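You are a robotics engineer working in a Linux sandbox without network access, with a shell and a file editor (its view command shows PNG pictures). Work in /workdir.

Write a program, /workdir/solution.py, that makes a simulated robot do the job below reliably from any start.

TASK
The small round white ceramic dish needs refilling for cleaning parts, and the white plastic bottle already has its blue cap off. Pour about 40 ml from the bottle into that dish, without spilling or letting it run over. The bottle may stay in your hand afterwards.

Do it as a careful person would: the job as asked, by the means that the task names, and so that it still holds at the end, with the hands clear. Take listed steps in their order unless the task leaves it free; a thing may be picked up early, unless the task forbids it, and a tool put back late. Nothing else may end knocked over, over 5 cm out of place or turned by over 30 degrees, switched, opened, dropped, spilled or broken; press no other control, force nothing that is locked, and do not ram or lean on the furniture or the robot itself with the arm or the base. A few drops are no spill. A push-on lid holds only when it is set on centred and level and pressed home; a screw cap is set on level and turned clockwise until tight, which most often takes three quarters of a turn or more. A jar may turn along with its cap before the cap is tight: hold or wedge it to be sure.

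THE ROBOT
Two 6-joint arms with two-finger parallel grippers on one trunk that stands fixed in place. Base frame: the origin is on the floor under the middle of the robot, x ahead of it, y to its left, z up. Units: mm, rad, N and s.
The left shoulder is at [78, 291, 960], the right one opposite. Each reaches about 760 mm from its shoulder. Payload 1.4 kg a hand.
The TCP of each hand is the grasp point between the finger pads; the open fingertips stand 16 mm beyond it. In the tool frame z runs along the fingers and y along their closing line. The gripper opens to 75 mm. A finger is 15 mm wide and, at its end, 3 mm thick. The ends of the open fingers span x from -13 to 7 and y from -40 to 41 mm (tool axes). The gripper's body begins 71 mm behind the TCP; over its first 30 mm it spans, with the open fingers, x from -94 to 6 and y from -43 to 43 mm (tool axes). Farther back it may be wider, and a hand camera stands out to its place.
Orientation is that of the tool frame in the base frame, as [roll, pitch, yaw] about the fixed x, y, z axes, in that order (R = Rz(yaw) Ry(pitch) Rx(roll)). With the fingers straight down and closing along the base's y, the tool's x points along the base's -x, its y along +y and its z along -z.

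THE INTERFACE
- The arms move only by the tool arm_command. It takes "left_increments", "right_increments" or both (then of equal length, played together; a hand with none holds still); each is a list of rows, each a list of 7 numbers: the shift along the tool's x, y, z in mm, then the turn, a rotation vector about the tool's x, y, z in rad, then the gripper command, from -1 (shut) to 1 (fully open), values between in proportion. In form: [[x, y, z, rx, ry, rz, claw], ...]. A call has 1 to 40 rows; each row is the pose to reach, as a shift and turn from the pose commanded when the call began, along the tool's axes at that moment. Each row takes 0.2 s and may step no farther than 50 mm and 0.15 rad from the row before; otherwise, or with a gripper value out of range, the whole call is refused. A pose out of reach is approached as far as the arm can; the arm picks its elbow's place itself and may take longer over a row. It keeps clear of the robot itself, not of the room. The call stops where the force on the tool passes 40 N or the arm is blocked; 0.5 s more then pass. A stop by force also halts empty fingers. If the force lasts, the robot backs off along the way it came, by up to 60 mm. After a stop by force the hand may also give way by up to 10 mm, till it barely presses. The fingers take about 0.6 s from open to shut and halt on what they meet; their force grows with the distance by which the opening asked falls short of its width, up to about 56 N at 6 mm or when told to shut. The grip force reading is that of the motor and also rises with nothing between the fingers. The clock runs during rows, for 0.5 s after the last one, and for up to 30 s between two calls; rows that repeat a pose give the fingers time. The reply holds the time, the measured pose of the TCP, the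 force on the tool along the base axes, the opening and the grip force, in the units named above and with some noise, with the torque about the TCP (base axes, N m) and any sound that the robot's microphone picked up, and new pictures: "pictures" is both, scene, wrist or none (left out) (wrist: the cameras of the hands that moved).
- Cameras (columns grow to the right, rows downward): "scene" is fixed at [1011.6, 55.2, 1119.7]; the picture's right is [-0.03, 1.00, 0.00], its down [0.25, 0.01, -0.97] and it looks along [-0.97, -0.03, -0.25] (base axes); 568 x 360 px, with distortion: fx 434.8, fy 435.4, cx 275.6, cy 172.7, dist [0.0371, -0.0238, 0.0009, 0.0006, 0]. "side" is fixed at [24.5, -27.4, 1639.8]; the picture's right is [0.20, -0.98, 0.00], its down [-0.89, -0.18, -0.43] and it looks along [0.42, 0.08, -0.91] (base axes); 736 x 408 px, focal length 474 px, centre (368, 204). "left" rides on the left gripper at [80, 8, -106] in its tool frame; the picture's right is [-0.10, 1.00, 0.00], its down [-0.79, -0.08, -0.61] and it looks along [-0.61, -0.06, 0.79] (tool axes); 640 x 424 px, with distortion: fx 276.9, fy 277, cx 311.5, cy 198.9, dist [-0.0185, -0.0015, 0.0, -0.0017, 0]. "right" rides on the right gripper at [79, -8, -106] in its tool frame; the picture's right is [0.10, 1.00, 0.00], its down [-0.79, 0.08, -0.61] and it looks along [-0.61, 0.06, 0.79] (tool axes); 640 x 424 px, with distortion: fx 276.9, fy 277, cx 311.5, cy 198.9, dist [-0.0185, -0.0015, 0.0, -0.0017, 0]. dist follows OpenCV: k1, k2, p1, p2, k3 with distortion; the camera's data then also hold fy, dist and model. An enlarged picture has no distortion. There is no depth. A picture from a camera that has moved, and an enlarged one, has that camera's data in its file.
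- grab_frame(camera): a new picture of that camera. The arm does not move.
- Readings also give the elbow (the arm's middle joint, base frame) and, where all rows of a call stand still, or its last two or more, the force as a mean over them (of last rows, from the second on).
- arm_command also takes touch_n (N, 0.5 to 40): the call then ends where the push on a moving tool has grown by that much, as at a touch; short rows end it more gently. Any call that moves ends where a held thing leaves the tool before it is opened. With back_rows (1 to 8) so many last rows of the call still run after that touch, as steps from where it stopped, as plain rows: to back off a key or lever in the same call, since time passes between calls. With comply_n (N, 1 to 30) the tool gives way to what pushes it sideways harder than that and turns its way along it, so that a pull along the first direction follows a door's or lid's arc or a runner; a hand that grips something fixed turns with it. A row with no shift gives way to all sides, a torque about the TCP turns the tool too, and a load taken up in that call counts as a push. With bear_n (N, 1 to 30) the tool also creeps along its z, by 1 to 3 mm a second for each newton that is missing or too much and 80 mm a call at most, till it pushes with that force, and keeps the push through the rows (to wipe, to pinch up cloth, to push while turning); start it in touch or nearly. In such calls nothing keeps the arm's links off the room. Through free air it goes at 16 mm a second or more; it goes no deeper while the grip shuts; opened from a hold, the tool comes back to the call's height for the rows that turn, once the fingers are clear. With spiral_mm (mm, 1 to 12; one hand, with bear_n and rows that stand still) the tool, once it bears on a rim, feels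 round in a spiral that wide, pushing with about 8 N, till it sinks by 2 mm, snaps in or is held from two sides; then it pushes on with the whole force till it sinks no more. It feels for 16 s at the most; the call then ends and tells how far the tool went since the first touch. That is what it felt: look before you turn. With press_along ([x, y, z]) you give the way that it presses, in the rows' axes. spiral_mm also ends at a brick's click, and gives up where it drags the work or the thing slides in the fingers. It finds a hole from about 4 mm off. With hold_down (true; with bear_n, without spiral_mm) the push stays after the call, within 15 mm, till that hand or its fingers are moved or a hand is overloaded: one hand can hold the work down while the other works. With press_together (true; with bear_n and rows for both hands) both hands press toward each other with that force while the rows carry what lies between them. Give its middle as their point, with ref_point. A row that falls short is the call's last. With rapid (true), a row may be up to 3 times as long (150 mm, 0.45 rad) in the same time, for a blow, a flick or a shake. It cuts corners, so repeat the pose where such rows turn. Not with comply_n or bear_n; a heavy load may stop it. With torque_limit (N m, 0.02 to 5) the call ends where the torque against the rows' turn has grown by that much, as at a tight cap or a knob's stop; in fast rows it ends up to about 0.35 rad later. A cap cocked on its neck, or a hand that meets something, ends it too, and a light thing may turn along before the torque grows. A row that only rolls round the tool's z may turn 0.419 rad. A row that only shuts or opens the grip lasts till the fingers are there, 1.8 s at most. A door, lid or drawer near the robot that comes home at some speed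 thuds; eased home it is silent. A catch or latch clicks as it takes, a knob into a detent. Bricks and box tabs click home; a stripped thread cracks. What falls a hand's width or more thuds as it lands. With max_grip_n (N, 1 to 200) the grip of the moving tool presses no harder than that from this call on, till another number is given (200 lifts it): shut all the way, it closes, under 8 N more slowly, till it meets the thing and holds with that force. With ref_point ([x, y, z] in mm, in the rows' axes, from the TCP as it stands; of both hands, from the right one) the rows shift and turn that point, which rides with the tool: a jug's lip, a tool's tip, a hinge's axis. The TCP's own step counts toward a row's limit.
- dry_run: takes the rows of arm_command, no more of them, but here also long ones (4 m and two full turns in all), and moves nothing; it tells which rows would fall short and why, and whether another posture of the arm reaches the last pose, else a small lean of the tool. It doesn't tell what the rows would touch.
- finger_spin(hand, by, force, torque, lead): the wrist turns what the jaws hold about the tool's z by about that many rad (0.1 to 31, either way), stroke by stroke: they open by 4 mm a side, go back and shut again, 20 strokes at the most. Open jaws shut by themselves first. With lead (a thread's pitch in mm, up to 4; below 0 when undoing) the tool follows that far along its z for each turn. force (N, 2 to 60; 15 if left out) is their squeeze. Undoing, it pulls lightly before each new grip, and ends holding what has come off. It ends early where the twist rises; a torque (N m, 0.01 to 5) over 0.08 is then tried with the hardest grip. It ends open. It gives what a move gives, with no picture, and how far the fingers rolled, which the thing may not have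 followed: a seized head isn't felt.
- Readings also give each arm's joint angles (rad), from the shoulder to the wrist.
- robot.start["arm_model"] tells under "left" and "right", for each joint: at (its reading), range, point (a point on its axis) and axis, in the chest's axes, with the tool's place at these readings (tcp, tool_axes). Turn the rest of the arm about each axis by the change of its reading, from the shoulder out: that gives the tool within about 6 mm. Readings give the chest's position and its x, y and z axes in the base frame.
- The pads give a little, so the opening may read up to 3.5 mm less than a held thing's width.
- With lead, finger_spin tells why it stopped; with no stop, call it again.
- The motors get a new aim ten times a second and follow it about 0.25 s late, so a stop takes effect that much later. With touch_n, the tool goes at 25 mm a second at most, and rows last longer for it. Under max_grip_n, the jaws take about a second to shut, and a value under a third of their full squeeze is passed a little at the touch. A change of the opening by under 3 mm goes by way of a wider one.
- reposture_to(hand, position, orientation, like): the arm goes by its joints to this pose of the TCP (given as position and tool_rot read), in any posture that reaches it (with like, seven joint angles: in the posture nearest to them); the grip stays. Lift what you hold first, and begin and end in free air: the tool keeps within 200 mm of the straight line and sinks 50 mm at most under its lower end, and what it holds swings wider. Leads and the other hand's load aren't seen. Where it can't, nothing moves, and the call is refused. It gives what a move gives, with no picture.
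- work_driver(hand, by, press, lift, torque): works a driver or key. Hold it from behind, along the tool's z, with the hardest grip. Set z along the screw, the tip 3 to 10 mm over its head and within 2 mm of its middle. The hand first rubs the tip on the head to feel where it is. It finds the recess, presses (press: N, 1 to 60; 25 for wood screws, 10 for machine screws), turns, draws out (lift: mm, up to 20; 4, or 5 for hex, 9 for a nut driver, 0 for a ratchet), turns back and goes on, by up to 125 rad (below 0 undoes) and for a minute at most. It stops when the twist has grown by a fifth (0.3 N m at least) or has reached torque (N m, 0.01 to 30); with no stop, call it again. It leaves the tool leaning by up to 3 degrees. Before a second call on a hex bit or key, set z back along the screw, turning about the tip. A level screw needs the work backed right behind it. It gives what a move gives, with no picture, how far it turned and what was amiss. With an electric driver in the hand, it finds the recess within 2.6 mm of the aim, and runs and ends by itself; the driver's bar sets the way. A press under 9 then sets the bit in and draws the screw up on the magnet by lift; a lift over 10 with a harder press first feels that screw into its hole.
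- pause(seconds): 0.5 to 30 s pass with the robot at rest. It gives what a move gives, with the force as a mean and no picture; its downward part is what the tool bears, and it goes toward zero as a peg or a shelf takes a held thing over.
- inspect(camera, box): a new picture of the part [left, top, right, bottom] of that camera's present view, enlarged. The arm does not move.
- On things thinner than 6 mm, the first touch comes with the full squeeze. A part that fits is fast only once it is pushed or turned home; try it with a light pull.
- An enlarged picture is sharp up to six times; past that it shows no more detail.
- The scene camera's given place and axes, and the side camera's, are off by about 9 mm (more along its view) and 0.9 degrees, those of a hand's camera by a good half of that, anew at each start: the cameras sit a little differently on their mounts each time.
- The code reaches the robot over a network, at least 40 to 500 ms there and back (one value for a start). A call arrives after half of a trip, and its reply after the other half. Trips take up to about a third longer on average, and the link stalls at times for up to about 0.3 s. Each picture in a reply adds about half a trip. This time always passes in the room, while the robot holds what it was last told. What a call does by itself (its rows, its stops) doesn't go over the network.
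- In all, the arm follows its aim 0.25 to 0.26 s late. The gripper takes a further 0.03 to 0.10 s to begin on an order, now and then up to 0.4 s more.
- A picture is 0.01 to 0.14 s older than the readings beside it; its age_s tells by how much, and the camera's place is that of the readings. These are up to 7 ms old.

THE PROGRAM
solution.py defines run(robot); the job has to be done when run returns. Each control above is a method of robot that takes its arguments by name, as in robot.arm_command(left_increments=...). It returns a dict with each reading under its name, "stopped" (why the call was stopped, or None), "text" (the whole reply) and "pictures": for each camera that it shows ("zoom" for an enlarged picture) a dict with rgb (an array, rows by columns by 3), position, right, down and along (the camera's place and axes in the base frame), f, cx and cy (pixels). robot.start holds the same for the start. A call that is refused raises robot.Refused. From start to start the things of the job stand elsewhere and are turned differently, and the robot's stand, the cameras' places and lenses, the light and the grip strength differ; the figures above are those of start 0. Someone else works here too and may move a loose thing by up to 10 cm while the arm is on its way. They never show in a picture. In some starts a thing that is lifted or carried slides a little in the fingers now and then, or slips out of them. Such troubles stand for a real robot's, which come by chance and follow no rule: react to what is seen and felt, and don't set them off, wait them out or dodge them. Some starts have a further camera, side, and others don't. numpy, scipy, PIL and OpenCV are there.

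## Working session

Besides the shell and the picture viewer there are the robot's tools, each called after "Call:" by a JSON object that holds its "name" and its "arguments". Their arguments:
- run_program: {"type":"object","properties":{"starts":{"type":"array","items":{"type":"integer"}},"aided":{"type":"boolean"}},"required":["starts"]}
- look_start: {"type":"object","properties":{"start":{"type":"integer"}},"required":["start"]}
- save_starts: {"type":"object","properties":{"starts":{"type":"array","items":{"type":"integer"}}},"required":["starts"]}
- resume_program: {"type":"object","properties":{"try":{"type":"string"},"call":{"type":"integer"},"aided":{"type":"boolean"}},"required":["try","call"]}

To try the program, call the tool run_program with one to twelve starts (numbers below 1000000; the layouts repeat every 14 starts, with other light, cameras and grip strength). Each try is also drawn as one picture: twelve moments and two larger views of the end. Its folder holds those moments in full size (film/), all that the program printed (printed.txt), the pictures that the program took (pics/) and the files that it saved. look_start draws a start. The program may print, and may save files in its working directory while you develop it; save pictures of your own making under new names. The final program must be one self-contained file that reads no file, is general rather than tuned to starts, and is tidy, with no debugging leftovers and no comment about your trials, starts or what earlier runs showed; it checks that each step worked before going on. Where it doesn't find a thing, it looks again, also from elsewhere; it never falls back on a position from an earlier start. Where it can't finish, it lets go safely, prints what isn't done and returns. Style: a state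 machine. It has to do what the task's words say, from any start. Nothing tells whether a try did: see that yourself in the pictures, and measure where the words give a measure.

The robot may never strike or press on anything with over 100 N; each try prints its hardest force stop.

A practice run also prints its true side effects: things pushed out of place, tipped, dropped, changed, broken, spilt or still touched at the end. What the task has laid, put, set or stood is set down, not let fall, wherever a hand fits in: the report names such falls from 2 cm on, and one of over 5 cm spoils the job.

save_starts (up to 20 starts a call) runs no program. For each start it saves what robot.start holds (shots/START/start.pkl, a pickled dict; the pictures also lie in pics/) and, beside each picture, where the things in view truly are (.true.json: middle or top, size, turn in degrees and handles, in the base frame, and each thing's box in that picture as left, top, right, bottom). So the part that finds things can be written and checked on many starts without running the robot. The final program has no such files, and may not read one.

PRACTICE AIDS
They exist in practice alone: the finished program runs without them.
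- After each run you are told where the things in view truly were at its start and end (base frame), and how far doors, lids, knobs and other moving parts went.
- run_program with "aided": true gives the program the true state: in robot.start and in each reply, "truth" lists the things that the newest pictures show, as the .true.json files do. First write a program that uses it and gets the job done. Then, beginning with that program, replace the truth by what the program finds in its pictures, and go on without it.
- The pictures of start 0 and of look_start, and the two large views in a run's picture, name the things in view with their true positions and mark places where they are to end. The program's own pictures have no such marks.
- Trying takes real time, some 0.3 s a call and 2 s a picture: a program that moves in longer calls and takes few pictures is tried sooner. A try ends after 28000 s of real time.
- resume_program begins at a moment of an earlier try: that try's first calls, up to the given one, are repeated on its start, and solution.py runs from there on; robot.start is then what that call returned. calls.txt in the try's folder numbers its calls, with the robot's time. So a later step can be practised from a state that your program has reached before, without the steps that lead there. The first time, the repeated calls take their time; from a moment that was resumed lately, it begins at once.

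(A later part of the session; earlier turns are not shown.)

View /tmp/m_scene.png

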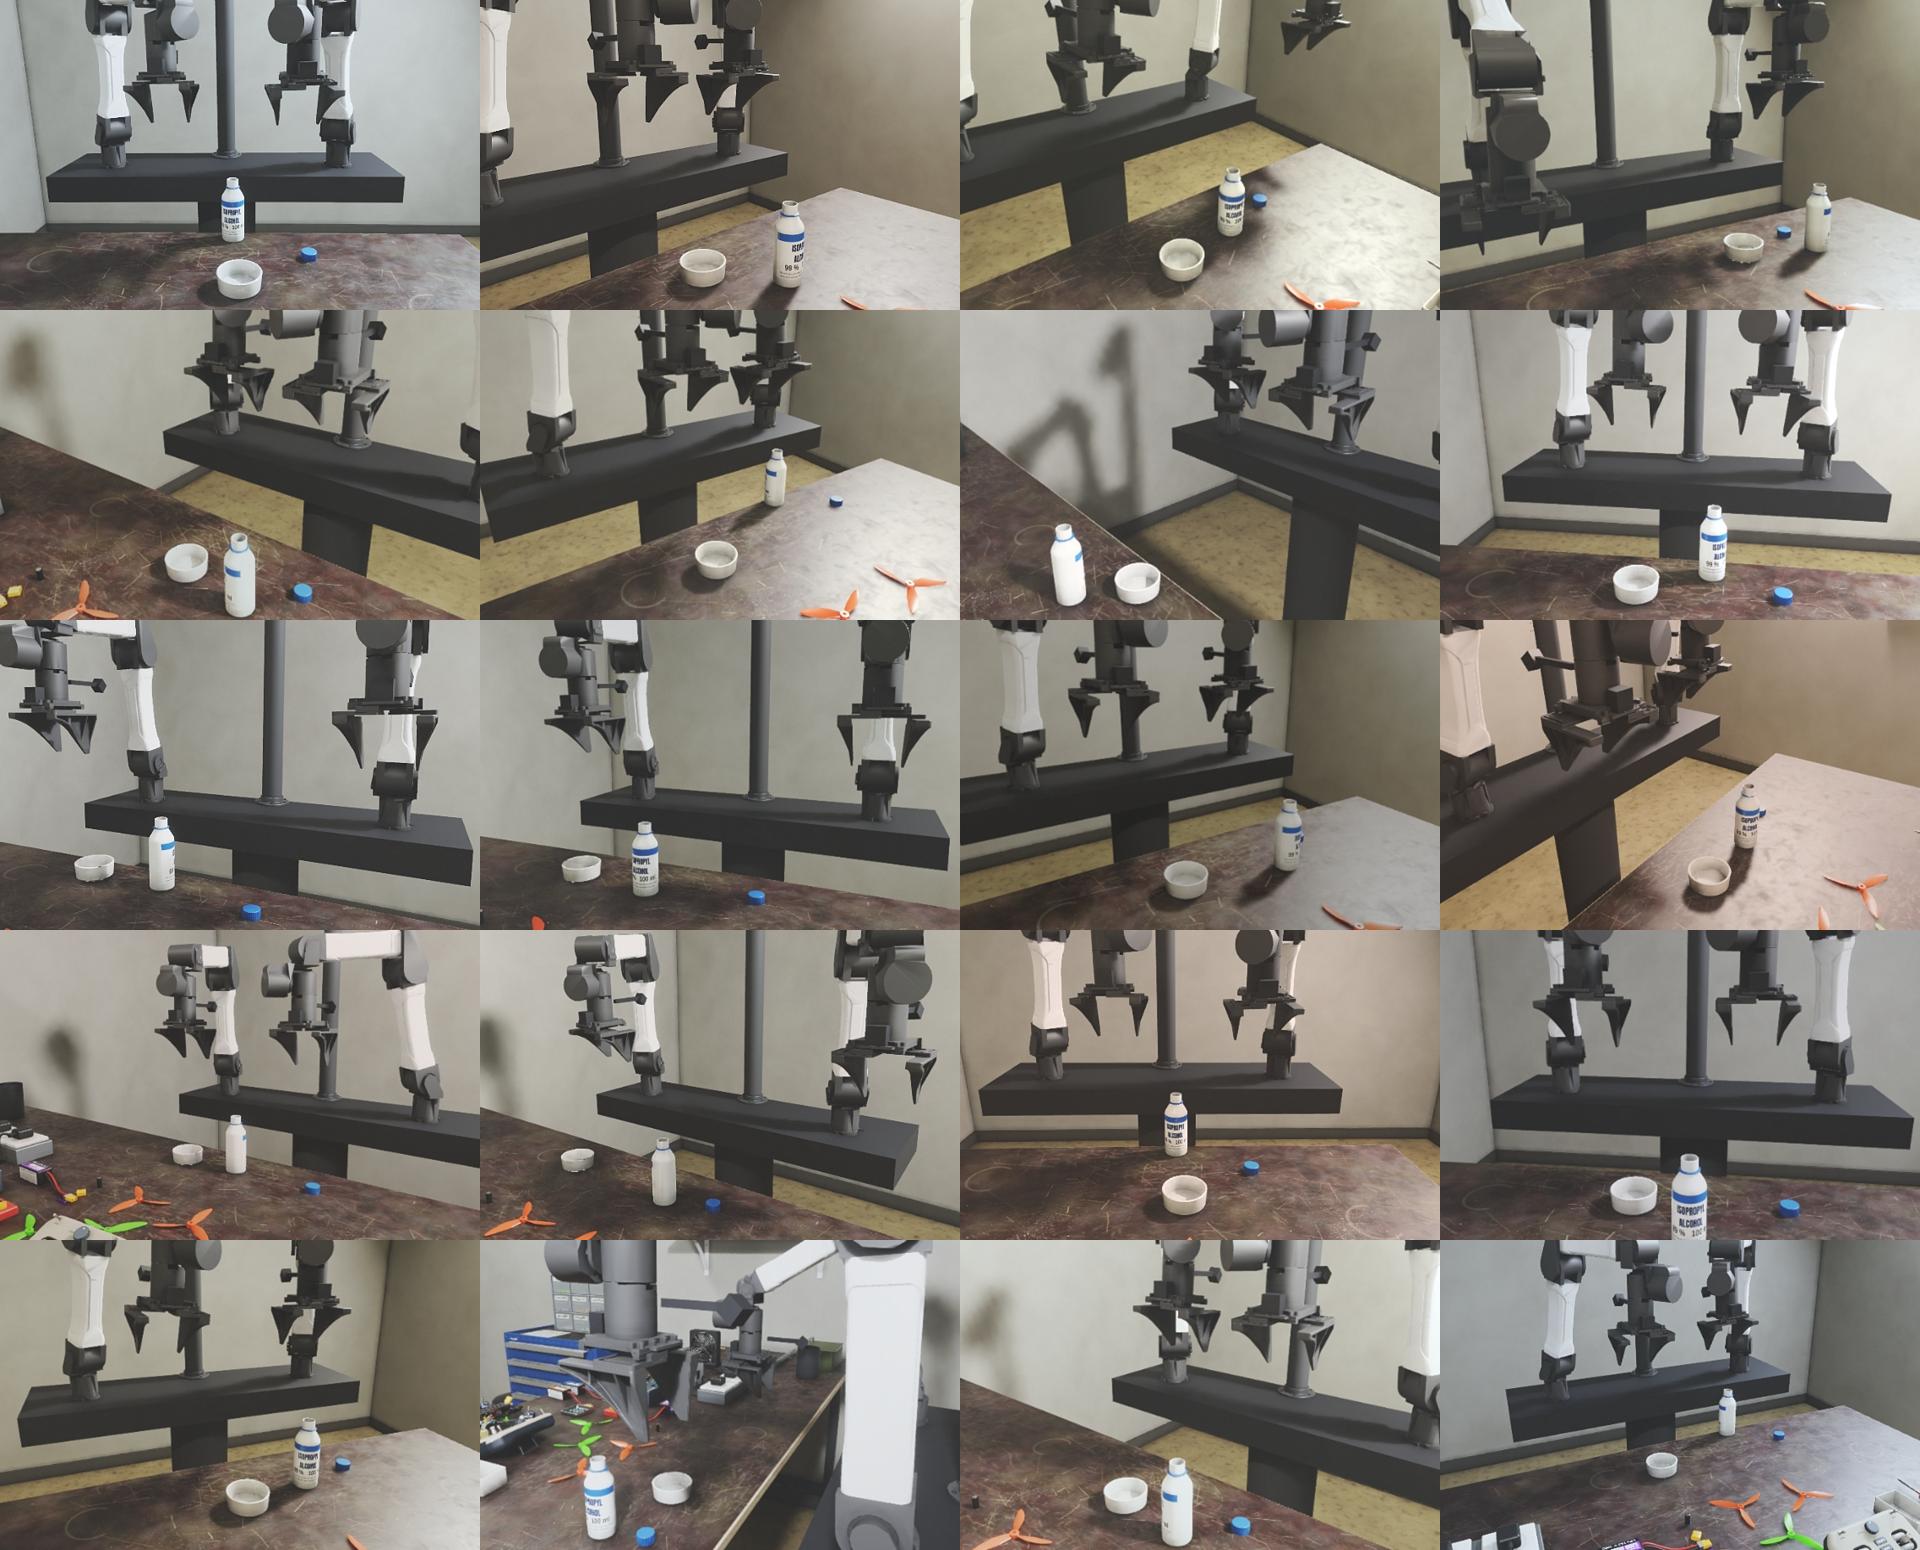

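View /tmp/m_side.png

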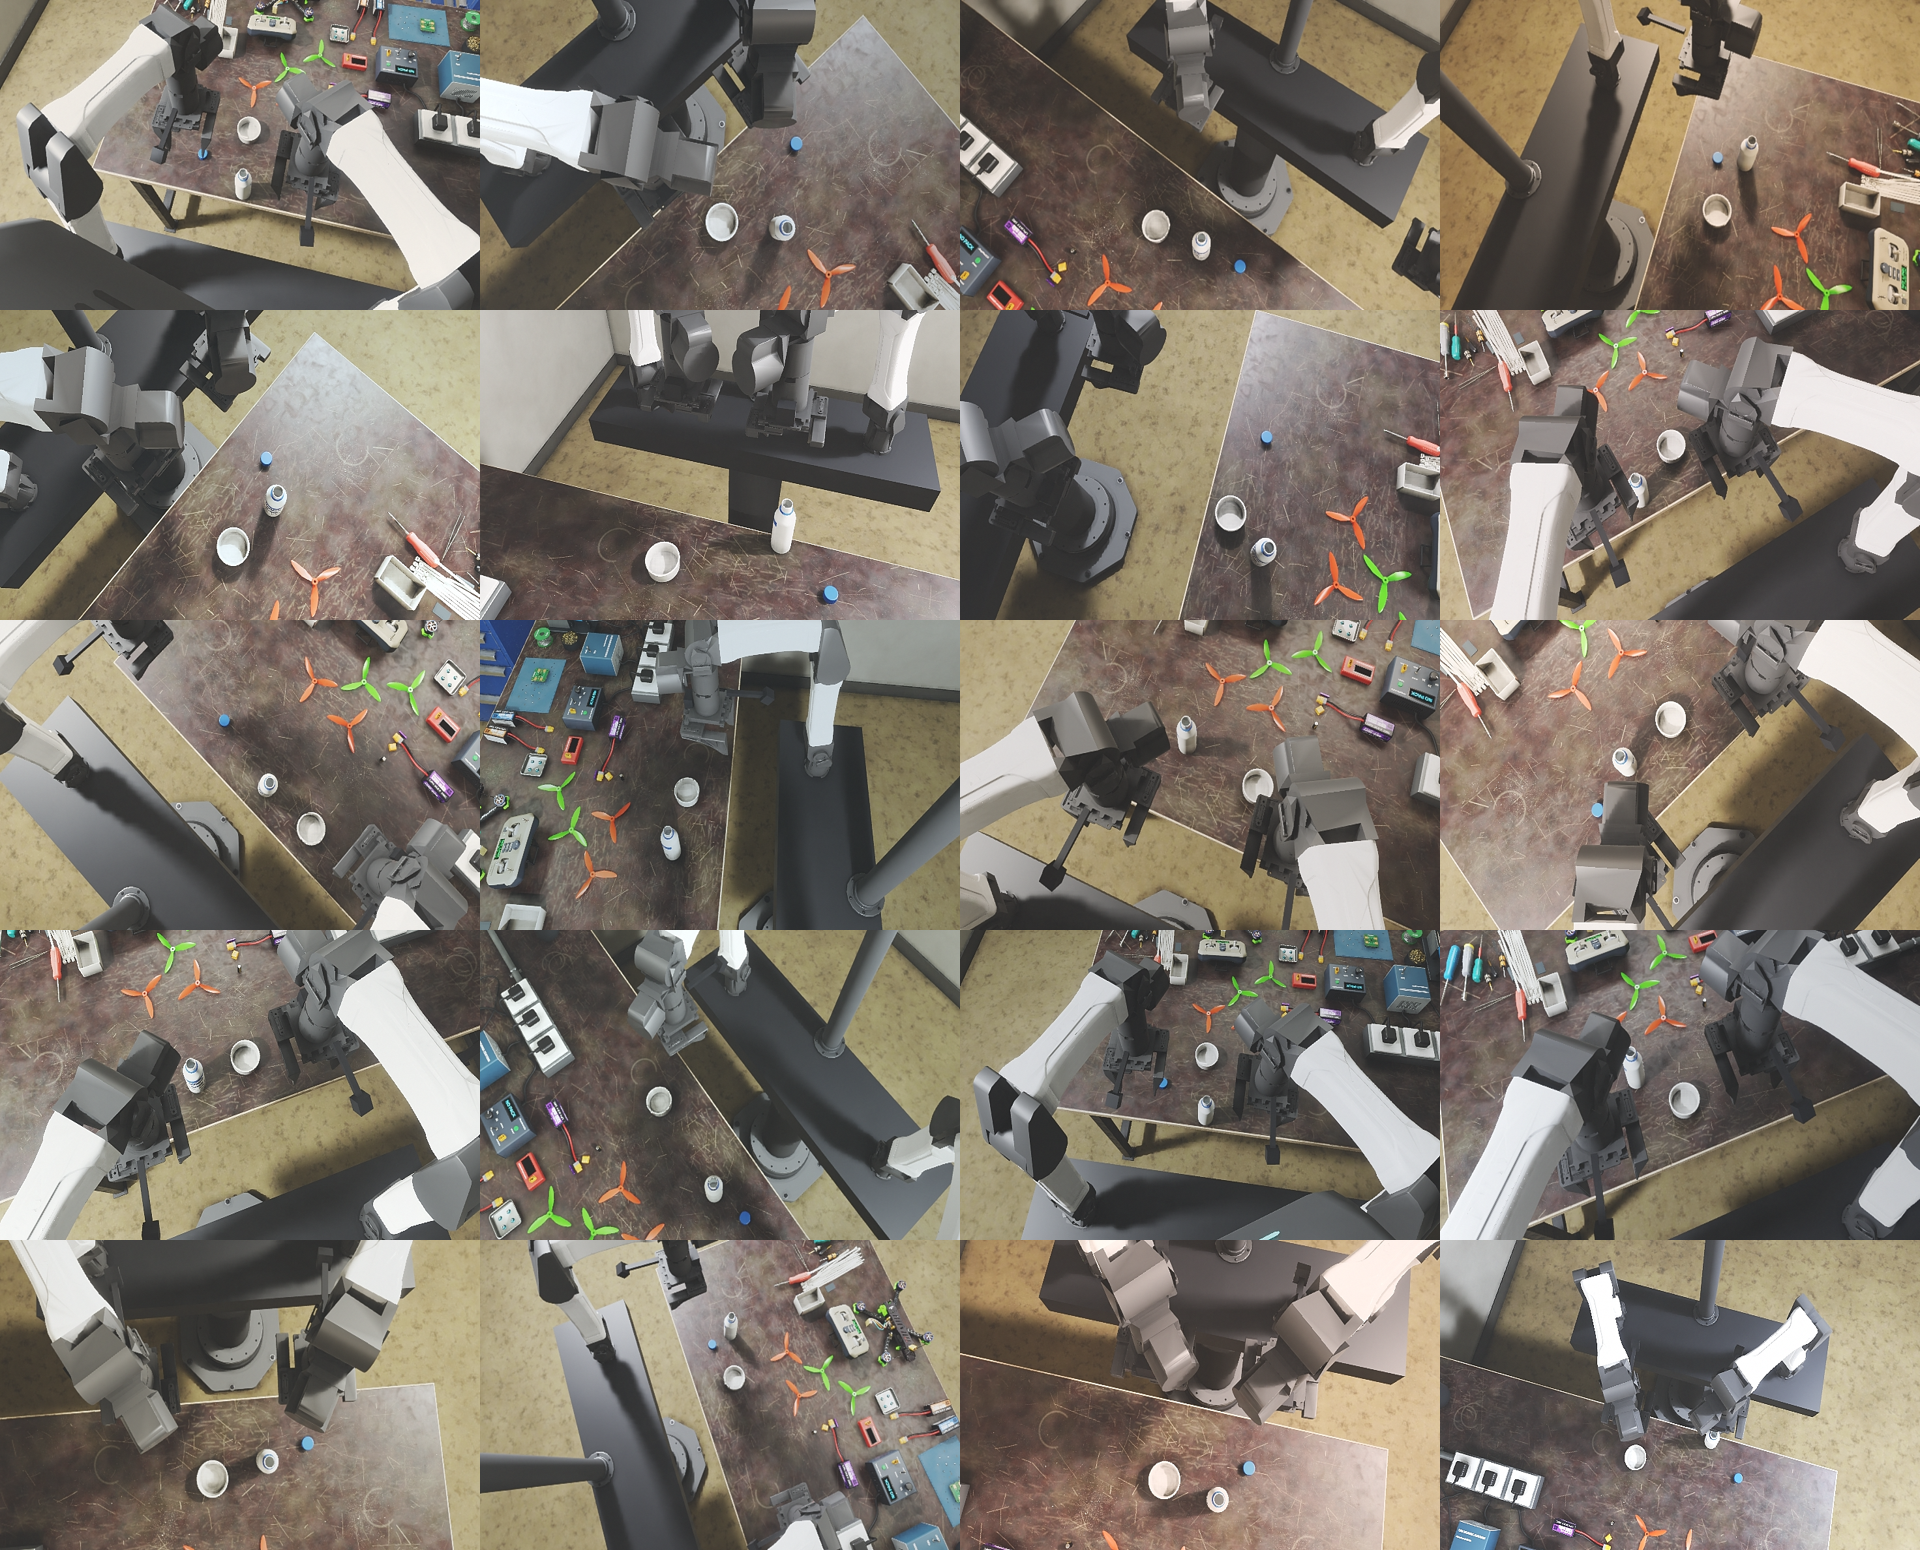

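View /tmp/m_left.png

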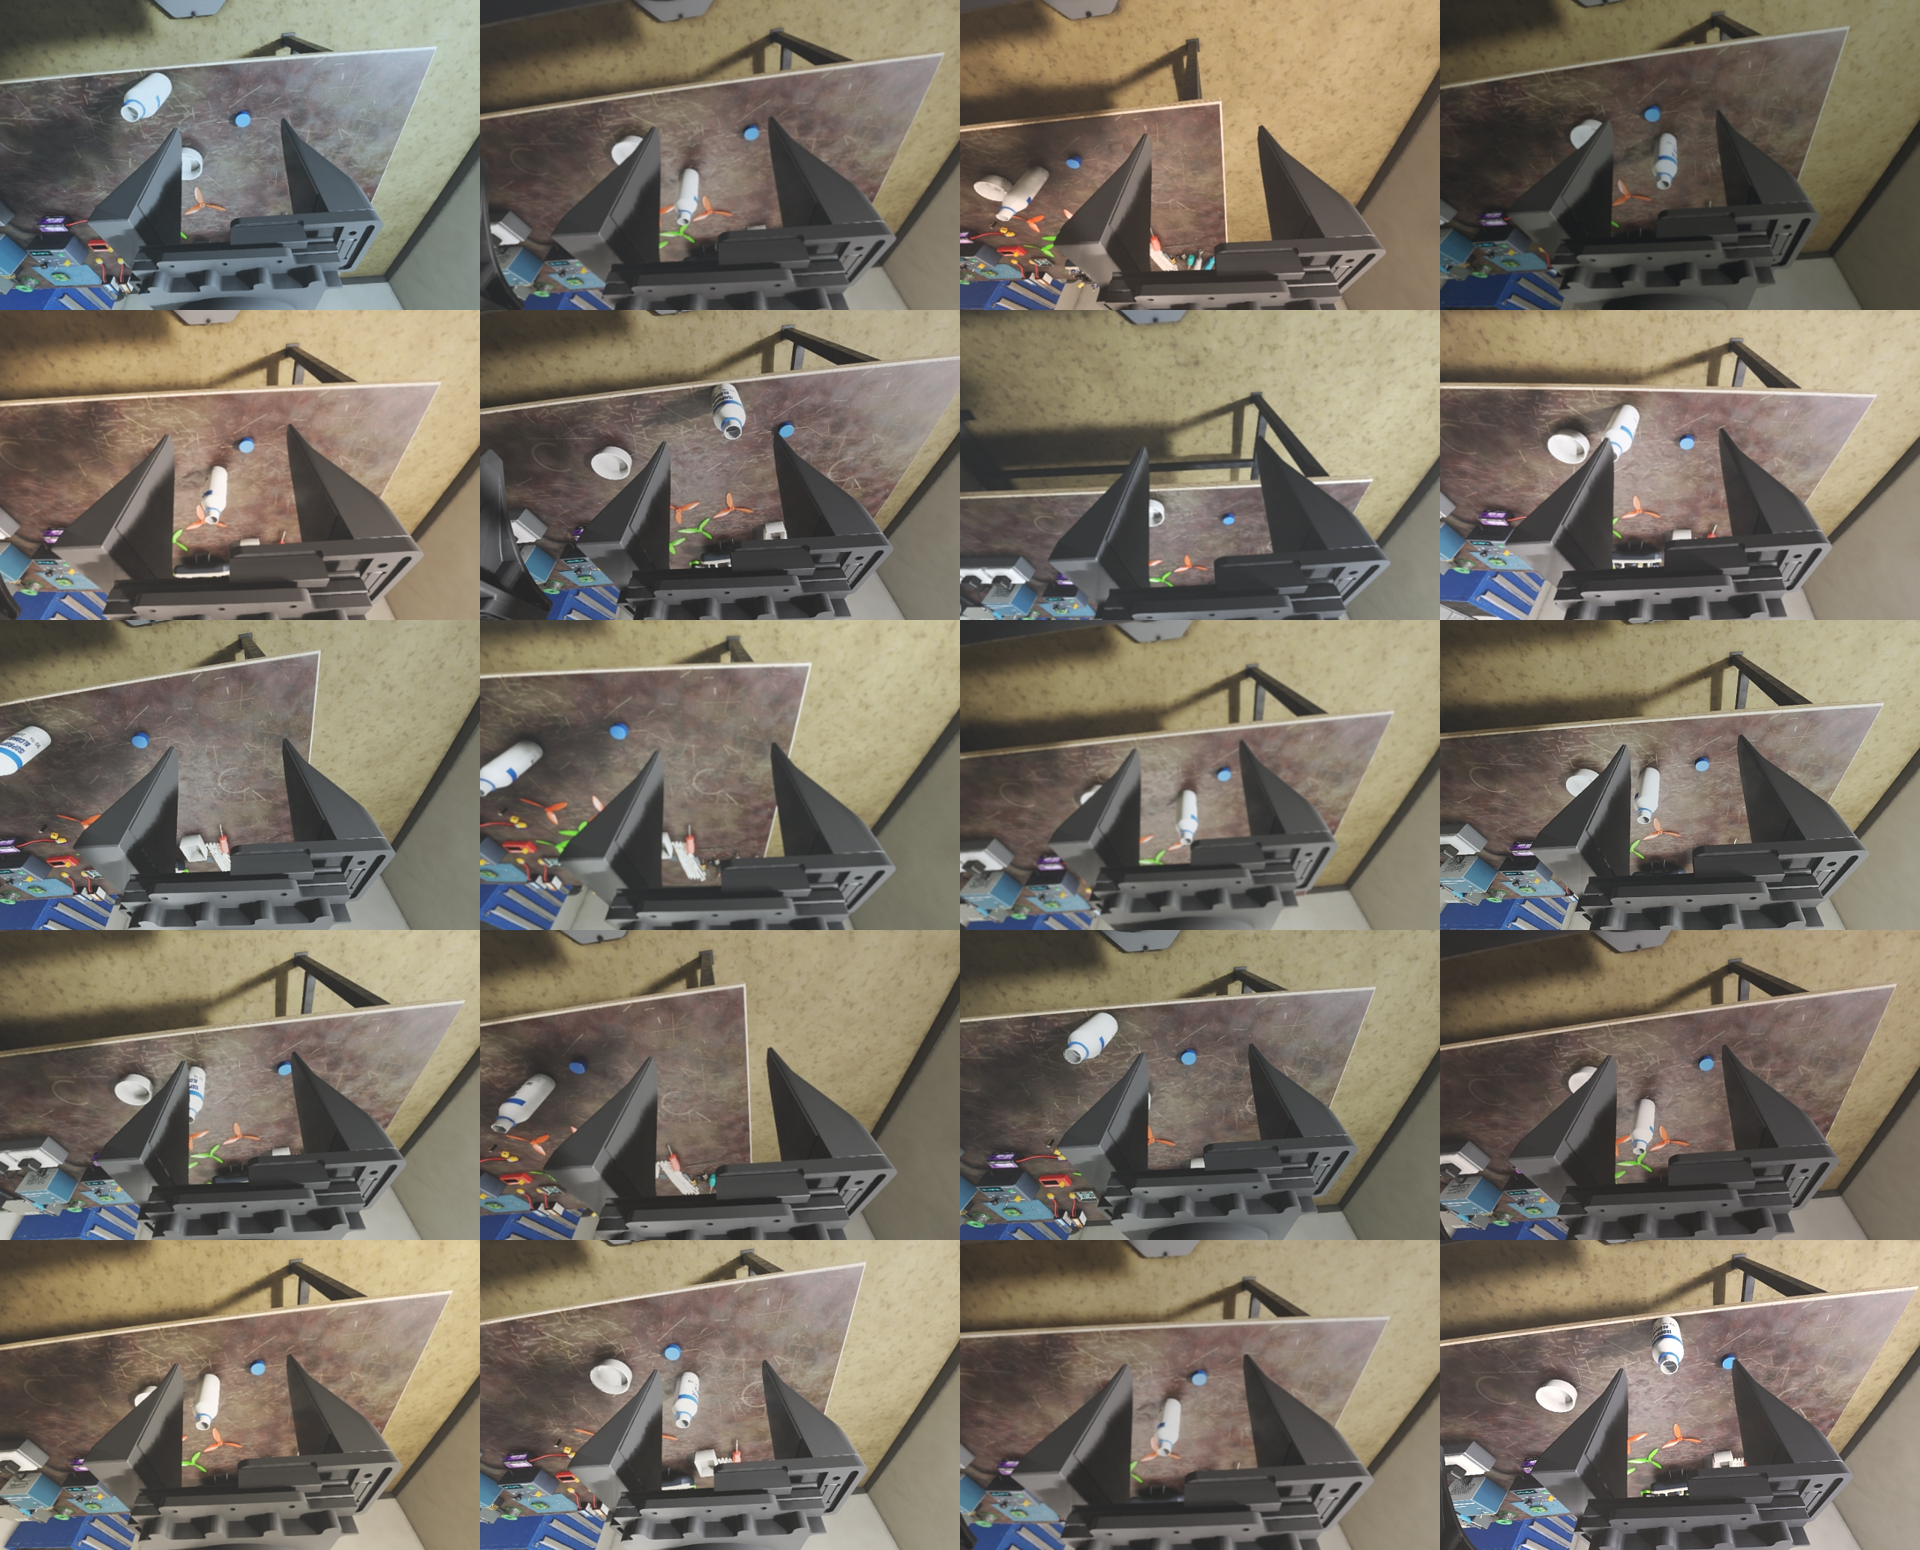

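```bash
cd /workdir; cat > solution.py <<'E'
import numpy as np, pickle
def run(robot):
    print(robot.start.keys())
    print(robot.start.get('truth'))
    r=robot.inspect(camera='scene',box=[228,195,323,290]); print(r['text'])
    print({k:v for k,v in r['pictures']['zoom'].items() if k!='rgb'}, r['pictures']['zoom']['rgb'].shape)
    r=robot.inspect(camera='scene',box=[240,295,330,355]); print(r['text'])
    r=robot.inspect(camera='side',box=[340,145,420,205])
    r=robot.inspect(camera='left',box=[140,90,250,180])
    print({k:v for k,v in r['pictures']['zoom'].items() if k!='rgb'}, r['pictures']['zoom']['rgb'].shape)
    r=robot.arm_command(left_increments=[[0,-20*i,0,0,0,0,1] for i in range(1,4)],pictures='wrist'); print(r['text']); print(r.keys())
    print(r.get('truth'))
    r=robot.inspect(camera='left',box=[250,180,350,270])
    r=robot.dry_run(left_increments=[[0,0,0,0,-1.0,0,1],[0,0,600,0,-1.0,0,1]]); print(r)
    r=robot.pause(seconds=1); print(r['text'])
E
```

```text
(no output)
```

Call:
{"name": "run_program", "arguments": {"starts": [0], "aided": true}}

```text
start 0: the program ran to its end; ended at 7 s after 8 calls; force stops 0; side effects: none; picture: runs/002_start0/film.png
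truly, at the start (base frame, mm): alcohol bottle middle [325.0, 30.0, 841.0], turned 87.0 degrees; cleaning dish middle [492.0, 45.0, 794.0], turned -80.0 degrees; alcohol bottle cap middle [400.0, 170.0, 787.0], turned 90.0 degrees; orange left-turning propeller middle [626.0, 50.0, 783.0], turned -171.0 degrees; orange right-turning propeller middle [611.0, -92.0, 783.0], turned -134.0 degrees; capacitor middle [621.0, -201.0, 790.0], turned -170.0 degrees
truly, at the end (base frame, mm): alcohol bottle middle [325.0, 30.0, 841.0], turned 87.0 degrees; cleaning dish middle [492.0, 45.0, 794.0], turned -80.0 degrees; alcohol bottle cap middle [400.0, 170.0, 787.0], turned 90.0 degrees; orange left-turning propeller middle [626.0, 50.0, 783.0], turned -171.0 degrees; orange right-turning propeller middle [611.0, -92.0, 783.0], turned -134.0 degrees; capacitor middle [621.0, -201.0, 790.0], turned -170.0 degrees
ht-turning propeller', 'centre': [611.0, -92.0, 783.0], 'size': [101.0, 111.0, 7.0], 'yaw': -134.0, 'tilt': 0, 'foot_top_z': [780.0, 787.0]}, {'name': 'capacitor', 'centre': [621.0, -201.0, 790.0], 'size': [10.0, 10.0, 20.0], 'yaw': -170.0, 'tilt': 0, 'foot_top_z': [780.0, 800.0]}]
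{'stopped': None, 'text': "left hand would fall short: row 2 (row 2: the arm would meet the robot's body; short by 461.0 mm and 0.0 rad; no clear posture reaches the last pose from here; it does with the tool turned by [-0.105, 0.175, -0.157] rad about the base axes)", 'left hand would fall short': "row 2 (row 2: the arm would meet the robot's body; short by 461.0 mm and 0.0 rad; no clear posture reaches the last pose from here; it does with the tool turned by [-0.105, 0.175, -0.157] rad about the base axes)", 'truth': [{'name': 'alcohol bottle', 'centre': [325.0, 30.0, 841.0], 'size': [44.0, 44.0, 123.0], 'yaw': 87.0, 'tilt': 0, 'foot_top_z': [780.0, 903.0]}, {'name': 'cleaning dish', 'centre': [492.0, 45.0, 794.0], 'size': [72.0, 70.0, 28.0], 'yaw': -80.0, 'tilt': 0, 'foot_top_z': [780.0, 808.0]}, {'name': 'alcohol bottle cap', 'centre': [400.0, 170.0, 787.0], 'size': [28.0, 28.0, 14.0], 'yaw': 90.0, 'tilt': 0, 'foot_top_z': [780.0, 794.0]}, {'name': 'orange left-turning propeller', 'centre': [626.0, 50.0, 783.0], 'size': [101.0, 111.0, 7.0], 'yaw': -171.0, 'tilt': 0, 'foot_top_z': [780.0, 787.0]}, {'name': 'orange right-turning propeller', 'centre': [611.0, -92.0, 783.0], 'size': [101.0, 111.0, 7.0], 'yaw': -134.0, 'tilt': 0, 'foot_top_z': [780.0, 787.0]}, {'name': 'capacitor', 'centre': [621.0, -201.0, 790.0], 'size': [10.0, 10.0, 20.0], 'yaw': -170.0, 'tilt': 0, 'foot_top_z': [780.0, 800.0]}], 'pictures': {}}
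time: 6.5
left_position: [308.4, 82.5, 1022.6]
left_tool_rot: [-3.091, 0.056, 3.14]
left_contact_force: [-3.4, 2.3, -2.7]
left_mean force: [-2.83, 3.06, -3.18]
left_moment: [-0.23, -0.2, -0.04]
left_opening: 74.7
left_gripper_force: 0.0
left_joint angles: [0.637, 0.307, 0.0, 1.292, 1.468, 1.564, 0.634]
left_elbow: [141.7, 242.7, 1211.6]
right_position: [251.7, -108.3, 1018.4]
right_tool_rot: [-3.142, 0.005, -3.138]
right_contact_force: [0.0, 0.2, 0.9]
right_mean force: [-0.13, -0.09, -0.01]
right_moment: [-0.01, 0.03, 0.03]
right_opening: 74.8
right_gripper_force: 0.0
right_joint angles: [0.686, 0.127, 0.0, 1.536, 1.475, 1.574, 0.682]
right_elbow: [100.5, -265.4, 1219.3]
chest position: [0.2, -0.0, 960.0]
chest axes: [[1.0, 0.0, 0.0], [0.0, 1.0, 0.0], [0.0, 0.0, 1.0]]
```

```bash
cd /workdir; ls -R runs/002_start0; cut -c1-300 runs/002_start0/printed.txt | head -60; cat runs/002_start0/calls.txt
cat > mont.py <<'E'
import sys
from PIL import Image, ImageDraw
def mont(files,out,cols=3,W=640):
    ims=[Image.open(f).convert('RGB') for f in files]
    ims=[im.resize((W,int(im.height*W/im.width)),Image.LANCZOS) for im in ims]
    H=max(im.height for im in ims)
    rows=(len(ims)+cols-1)//cols
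    M=Image.new('RGB',(W*cols,H*rows))
    d=ImageDraw.Draw(M)
    for i,im in enumerate(ims):
        M.paste(im,((i%cols)*W,(i//cols)*H)); d.text(((i%cols)*W+3,(i//cols)*H+3),'/'.join(files[i].split('/')[-3:]),fill=(255,255,0))
    M.save(out)
if __name__=='__main__':
    mont(sys.argv[4:],sys.argv[1],int(sys.argv[2]),int(sys.argv[3]))
E
python3 mont.py /tmp/a.png 3 600 runs/002_start0/pics/*zoom*.png
```

```text
runs/002_start0:
calls.txt
film
film.png
pics
printed.txt
solution.py

runs/002_start0/film:
00_0s.png
01_0s.png
02_0s.png
03_7s.png
04_7s.png
05_7s.png
06_7s.png
07_7s.png
08_7s.png
09_7s.png
10_7s.png
11_7s.png

runs/002_start0/pics:
000_left.json
000_left.png
000_right.json
000_right.png
000_scene.json
000_scene.png
000_side.json
000_side.png
001_zoom.json
001_zoom.png
002_zoom.json
002_zoom.png
003_zoom.json
003_zoom.png
004_zoom.json
004_zoom.png
005_left.json
005_left.png
006_zoom.json
006_zoom.png
dict_keys(['stopped', 'text', 'time', 'left_position', 'left_tool_rot', 'left_contact_force', 'left_moment', 'left_opening', 'left_gripper_force', 'left_joint angles', 'left_elbow', 'right_position', 'right_tool_rot', 'right_contact_force', 'right_moment', 'right_opening', 'right_gripper_force', 'ri
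[{'name': 'alcohol bottle', 'centre': [325.0, 30.0, 841.0], 'size': [44.0, 44.0, 123.0], 'yaw': 87.0, 'tilt': 0, 'foot_top_z': [780.0, 903.0]}, {'name': 'cleaning dish', 'centre': [492.0, 45.0, 794.0], 'size': [72.0, 70.0, 28.0], 'yaw': -80.0, 'tilt': 0, 'foot_top_z': [780.0, 808.0]}, {'name': 'alco
3.78 times; it has an f, cx and cy of its own
{'position': array([1011.6,   55.2, 1119.7]), 'right': array([-0.0312,  0.9995,  0.    ]), 'down': array([ 0.2477,  0.0077, -0.9688]), 'along': array([-0.9683, -0.0302, -0.2478]), 'f': 1645.4, 'cx': 284.2, 'cy': -84.4, 'age_s': 0.14} (357, 568, 3)
6.04 times; it has an f, cx and cy of its own
{'position': array([ 219.7,  156.7, 1126.2]), 'right': array([ 0.0986,  0.9949, -0.0189]), 'down': array([ 0.7733, -0.0646,  0.6308]), 'along': array([ 0.6263, -0.0768, -0.7758]), 'f': 1286.6, 'cx': 863.9, 'cy': 510.0, 'age_s': 0.138} (422, 640, 3)
time: 3.5
left_position: [308.5, 82.7, 1022.5]
left_tool_rot: [-3.093, 0.056, 3.139]
left_contact_force: [-3.8, 4.0, -4.1]
left_moment: [-0.2, -0.25, -0.05]
left_opening: 74.7
left_gripper_force: 0.0
left_joint angles: [0.637, 0.307, 0.0, 1.293, 1.468, 1.564, 0.634]
left_elbow: [141.7, 242.7, 1211.6]
right_position: [251.6, -108.3, 1018.4]
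right_tool_rot: [-3.142, 0.005, -3.138]
right_contact_force: [0.1, 0.0, -0.1]
right_moment: [-0.02, 0.01, 0.01]
right_opening: 74.8
right_gripper_force: 0.0
right_joint angles: [0.686, 0.127, 0.0, 1.536, 1.475, 1.574, 0.682]
right_elbow: [100.5, -265.4, 1219.3]
left joints allow a turn about the tool's z of: [1.047, -1.396]
chest position: [0.2, -0.0, 960.0]
chest axes: [[1.0, 0.0, 0.0], [0.0, 1.0, 0.0], [0.0, 0.0, 1.0]]
dict_keys(['stopped', 'text', 'time', 'left_position', 'left_tool_rot', 'left_contact_force', 'left_moment', 'left_opening', 'left_gripper_force', 'left_joint angles', 'left_elbow', 'right_position', 'right_tool_rot', 'right_contact_force', 'right_moment', 'right_opening', 'right_gripper_force', 'ri
[{'name': 'alcohol bottle', 'centre': [325.0, 30.0, 841.0], 'size': [44.0, 44.0, 123.0], 'yaw': 87.0, 'tilt': 0, 'foot_top_z': [780.0, 903.0]}, {'name': 'cleaning dish', 'centre': [492.0, 45.0, 794.0], 'size': [72.0, 70.0, 28.0], 'yaw': -80.0, 'tilt': 0, 'foot_top_z': [780.0, 808.0]}, {'name': 'alco
{'stopped': None, 'text': "left hand would fall short: row 2 (row 2: the arm would meet the robot's body; short by 461.0 mm and 0.0 rad; no clear posture reaches the last pose from here; it does with the tool turned by [-0.105, 0.175, -0.157] rad about the base axes)", 'left hand would fall short': 
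time: 6.5
left_position: [308.4, 82.5, 1022.6]
left_tool_rot: [-3.091, 0.056, 3.14]
left_contact_force: [-3.4, 2.3, -2.7]
left_mean force: [-2.83, 3.06, -3.18]
left_moment: [-0.23, -0.2, -0.04]
left_opening: 74.7
left_gripper_force: 0.0
left_joint angles: [0.637, 0.307, 0.0, 1.292, 1.468, 1.564, 0.634]
left_elbow: [141.7, 242.7, 1211.6]
right_position: [251.7, -108.3, 1018.4]
right_tool_rot: [-3.142, 0.005, -3.138]
right_contact_force: [0.0, 0.2, 0.9]
right_mean force: [-0.13, -0.09, -0.01]
right_moment: [-0.01, 0.03, 0.03]
right_opening: 74.8
right_gripper_force: 0.0
right_joint angles: [0.686, 0.127, 0.0, 1.536, 1.475, 1.574, 0.682]
right_elbow: [100.5, -265.4, 1219.3]
chest position: [0.2, -0.0, 960.0]
chest axes: [[1.0, 0.0, 0.0], [0.0, 1.0, 0.0], [0.0, 0.0, 1.0]]
1 0.2 s inspect
2 0.8 s inspect
3 1.3 s inspect
4 1.9 s inspect
5 3.5 s arm_command
6 4.1 s inspect
7 4.6 s dry_run
8 6.5 s pause
```

View /tmp/a.png

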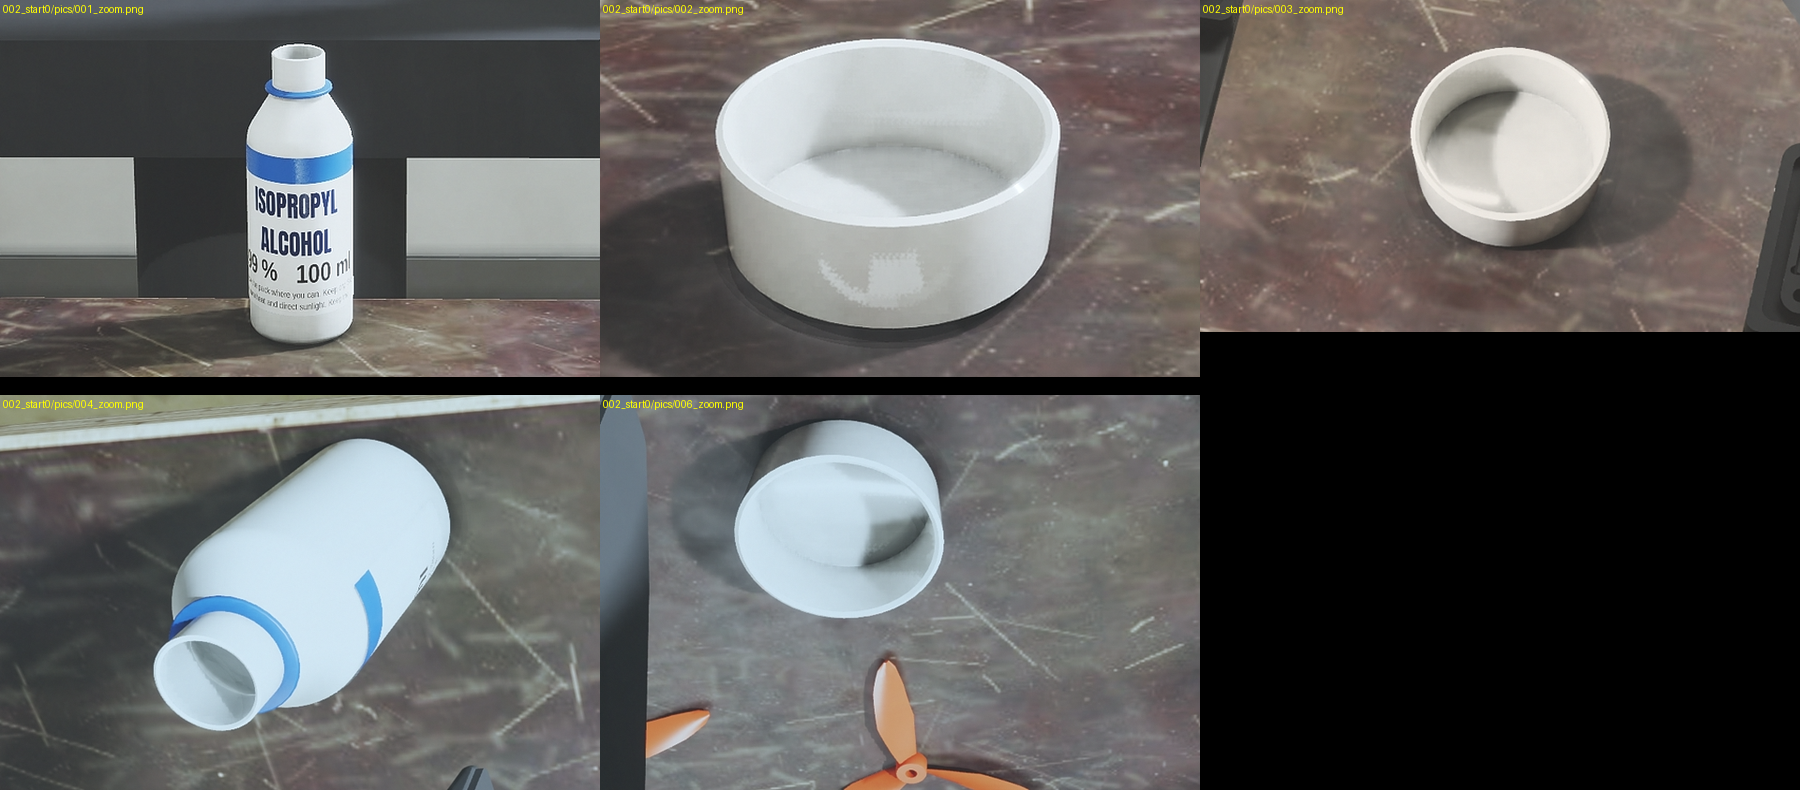

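```bash
cd /workdir; mkdir -p dev; cat > dev/kin.py <<'E'
import numpy as np
from scipy.spatial.transform import Rotation as Rot
UP=np.array([0,0,1.])
def unit(v): return v/np.linalg.norm(v,axis=-1,keepdims=True)
def turn(axis,angle):
    a=np.asarray(angle,float)
    v=np.asarray(axis,float)*a[...,None]
    return Rot.from_rotvec(v.reshape(-1,3)).as_matrix().reshape(v.shape[:-1]+(3,3))
class Chain:
    def __init__(s,start,hand):
        m=start['arm_model'][hand]
        s.used=[i for i,(lo,hi) in enumerate(m['range']) if hi>lo]
        C=np.array(start['chest axes']).T; c=np.array(start['chest position'])
        s.at=np.array(m['at'])[s.used]; s.range=np.array(m['range'])[s.used]
        s.point=np.array(m['point'])[s.used]@C.T+c; s.axis=unit(np.array(m['axis'])[s.used]@C.T)
        s.tcp=C@m['tcp']+c; s.R=Rot.from_matrix(C@np.array(m['tool_axes']).T).as_matrix()
    def fk(s,q):
        n=len(q); R=np.tile(np.eye(3),(n,1,1)); t=np.zeros((n,3)); P=[];A=[]
        for j in range(6):
            P.append(R@s.point[j]+t); A.append(R@s.axis[j])
            R=R@turn(s.axis[j],q[:,j]-s.at[j]); t=P[-1]-R@s.point[j]
        return R@s.tcp+t,R@s.R,np.stack(P,1),np.stack(A,1)
    def ik(s,p,R,q,steps=20):
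        q=q.copy()
        for _ in range(steps):
            pp,RR,P,A=s.fk(q)
            e=np.hstack([(p-pp)/200,Rot.from_matrix(R@RR.transpose(0,2,1)).as_rotvec()])
            J=np.concatenate([np.cross(A,pp[:,None]-P)/200,A],2)
            d=np.linalg.solve(J@J.transpose(0,2,1)+1e-3*np.eye(6),J@e[...,None])[...,0]
            q=np.clip(q+d/np.maximum(1,np.abs(d).max(1,keepdims=True)/.4),s.range[:,0],s.range[:,1])
        return q,np.linalg.norm(e,axis=1)
    def margin(s,q): return np.minimum(q-s.range[:,0],s.range[:,1]-q).min(1)
def aim(az,pitch):
    az,pitch=np.broadcast_arrays(np.asarray(az,float),np.asarray(pitch,float))
    z=np.stack([np.cos(az)*np.cos(pitch),np.sin(az)*np.cos(pitch),-np.sin(pitch)],-1)
    y=np.stack([-np.sin(az),np.cos(az),0*az],-1)
    return np.stack([np.cross(y,z),y,z],-1)
E
cat > dev/explore.py <<'E'
import sys; sys.path.insert(0,'dev')
from kin import *
import pickle,json
np.set_printoptions(suppress=True,precision=2,linewidth=200)
s=pickle.load(open('shots/0/start.pkl','rb'))
ch=Chain(s,'left')
print(ch.R, ch.R.T@(ch.point[5]-ch.tcp),ch.R.T@(ch.point[4]-ch.tcp),ch.R.T@(ch.point[3]-ch.tcp))
for i in range(14):
    s=pickle.load(open(f'shots/{i}/start.pkl','rb'))
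    t=json.load(open(f'shots/{i}/pics/000_scene.true.json'))['things']
    B=np.array(t[0]['centre']);D=np.array(t[1]['centre'])
    for hand in ['left','right']:
        ch=Chain(s,hand); out=[]
        az0=np.arctan2(*(B-ch.point[0])[1::-1])
        for al in [30,40,50,60]:
            az=az0+np.radians(np.arange(-60,61,10))
            R=aim(az,np.radians(al)); p=np.tile([B[0],B[1],850],(len(az),1))
            q0=np.tile(ch.at,(len(az),1))
            q,e=ch.ik(p,R,q0,40); q2,e2=ch.ik(p-R[:,:,2]*70,R,q,20)
            ok=(e<.01)&(e2<.01)&(ch.margin(q)>.1)&(ch.margin(q2)>.1)
            out.append(''.join('#' if o else '.' for o in ok))
            if al==40: qq=q[6]
        print(i,hand[0],int(np.linalg.norm((B-ch.point[0])[:2])),*out,qq)
E
python3 dev/explore.py
```

```text
[[-1.    0.    0.02]
 [ 0.    1.   -0.02]
 [-0.02 -0.02 -1.  ]] [ -44.01    0.03 -130.91] [ -78.91  -18.51 -166.22] [ -43.75   -0.5  -240.25]
0 l 378 ############# ############# ############# ############# [ 0.8   0.11  2.52 -0.36  1.57 -0.  ]
0 r 423 ############# ############# ############# ############# [ 0.89  0.26  2.33 -0.32  1.57  0.  ]
1 l 517 ############# ############# ############# ############# [ 0.56  0.55  1.89 -0.17  1.57 -0.  ]
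1 r 548 ############# ############# ############# ############# [ 0.64  0.64  1.72 -0.1   1.57  0.  ]
2 l 477 ############# ############# ############# ############# [ 0.51  0.42  2.09 -0.24  1.57  0.  ]
2 r 555 ############# ############# ############# .###########. [ 0.72  0.67  1.68 -0.08  1.57  0.  ]
3 l 418 ############# ############# ############# ############# [ 0.16  0.24  2.35 -0.32  1.57 -0.  ]
3 r 674 ..#########.. ....#####.... ............. ............. [ 0.91  1.21  0.67  0.4   1.57 -0.  ]
4 l 481 ############# ############# ############# ############# [ 0.53  0.44  2.07 -0.24  1.57  0.  ]
4 r 546 ############# ############# ############# ############# [ 0.71  0.64  1.73 -0.1   1.57 -0.  ]
5 l 321 #####...##### ############# ############# ############# [ 0.64 -0.1   2.73 -0.36  1.57 -0.  ]
5 r 482 ############# ############# ############# ############# [ 1.01  0.44  2.06 -0.23  1.57 -0.  ]
6 l 712 .....###..... ............. ............. ............. [0.48 1.33 0.43 0.49 1.57 0.  ]
6 r 687 ...#######... ......#...... ............. ............. [ 0.41  1.42  0.24  0.6   1.57 -0.  ]
7 l 412 ############# ############# ############# ############# [ 0.62  0.23  2.37 -0.33  1.57  0.  ]
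7 r 490 ############# ############# ############# ############# [ 0.82  0.46  2.02 -0.22  1.57  0.  ]
8 l 475 ############# ############# ############# ############# [ 0.88  0.42  2.09 -0.24  1.57 -0.  ]
8 r 382 ############# ############# ############# ############# [ 0.66  0.13  2.5  -0.36  1.57 -0.  ]
9 l 529 ############# ############# ############# ############# [ 0.78  0.58  1.83 -0.14  1.57  0.  ]
9 r 440 ############# ############# ############# ############# [ 0.54  0.31  2.25 -0.3   1.57 -0.  ]
10 l 501 ############# ############# ############# ############# [ 0.45  0.5   1.97 -0.2   1.57  0.  ]
10 r 591 ############# ############# .###########. ...#######... [0.7  0.79 1.46 0.02 1.57 0.  ]
11 l 506 ############# ############# ############# ############# [ 0.61  0.51  1.95 -0.19  1.57 -0.  ]
11 r 515 ############# ############# ############# ############# [ 0.64  0.54  1.9  -0.17  1.57  0.  ]
12 l 497 ############# ############# ############# ############# [ 0.69  0.49  1.99 -0.2   1.57 -0.  ]
12 r 477 ############# ############# ############# ############# [ 0.64  0.42  2.09 -0.24  1.57 -0.  ]
13 l 431 ############# ############# ############# ############# [ 0.55  0.29  2.29 -0.31  1.57 -0.  ]
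13 r 526 ############# ############# ############# ############# [ 0.8   0.57  1.84 -0.15  1.57  0.  ]
```

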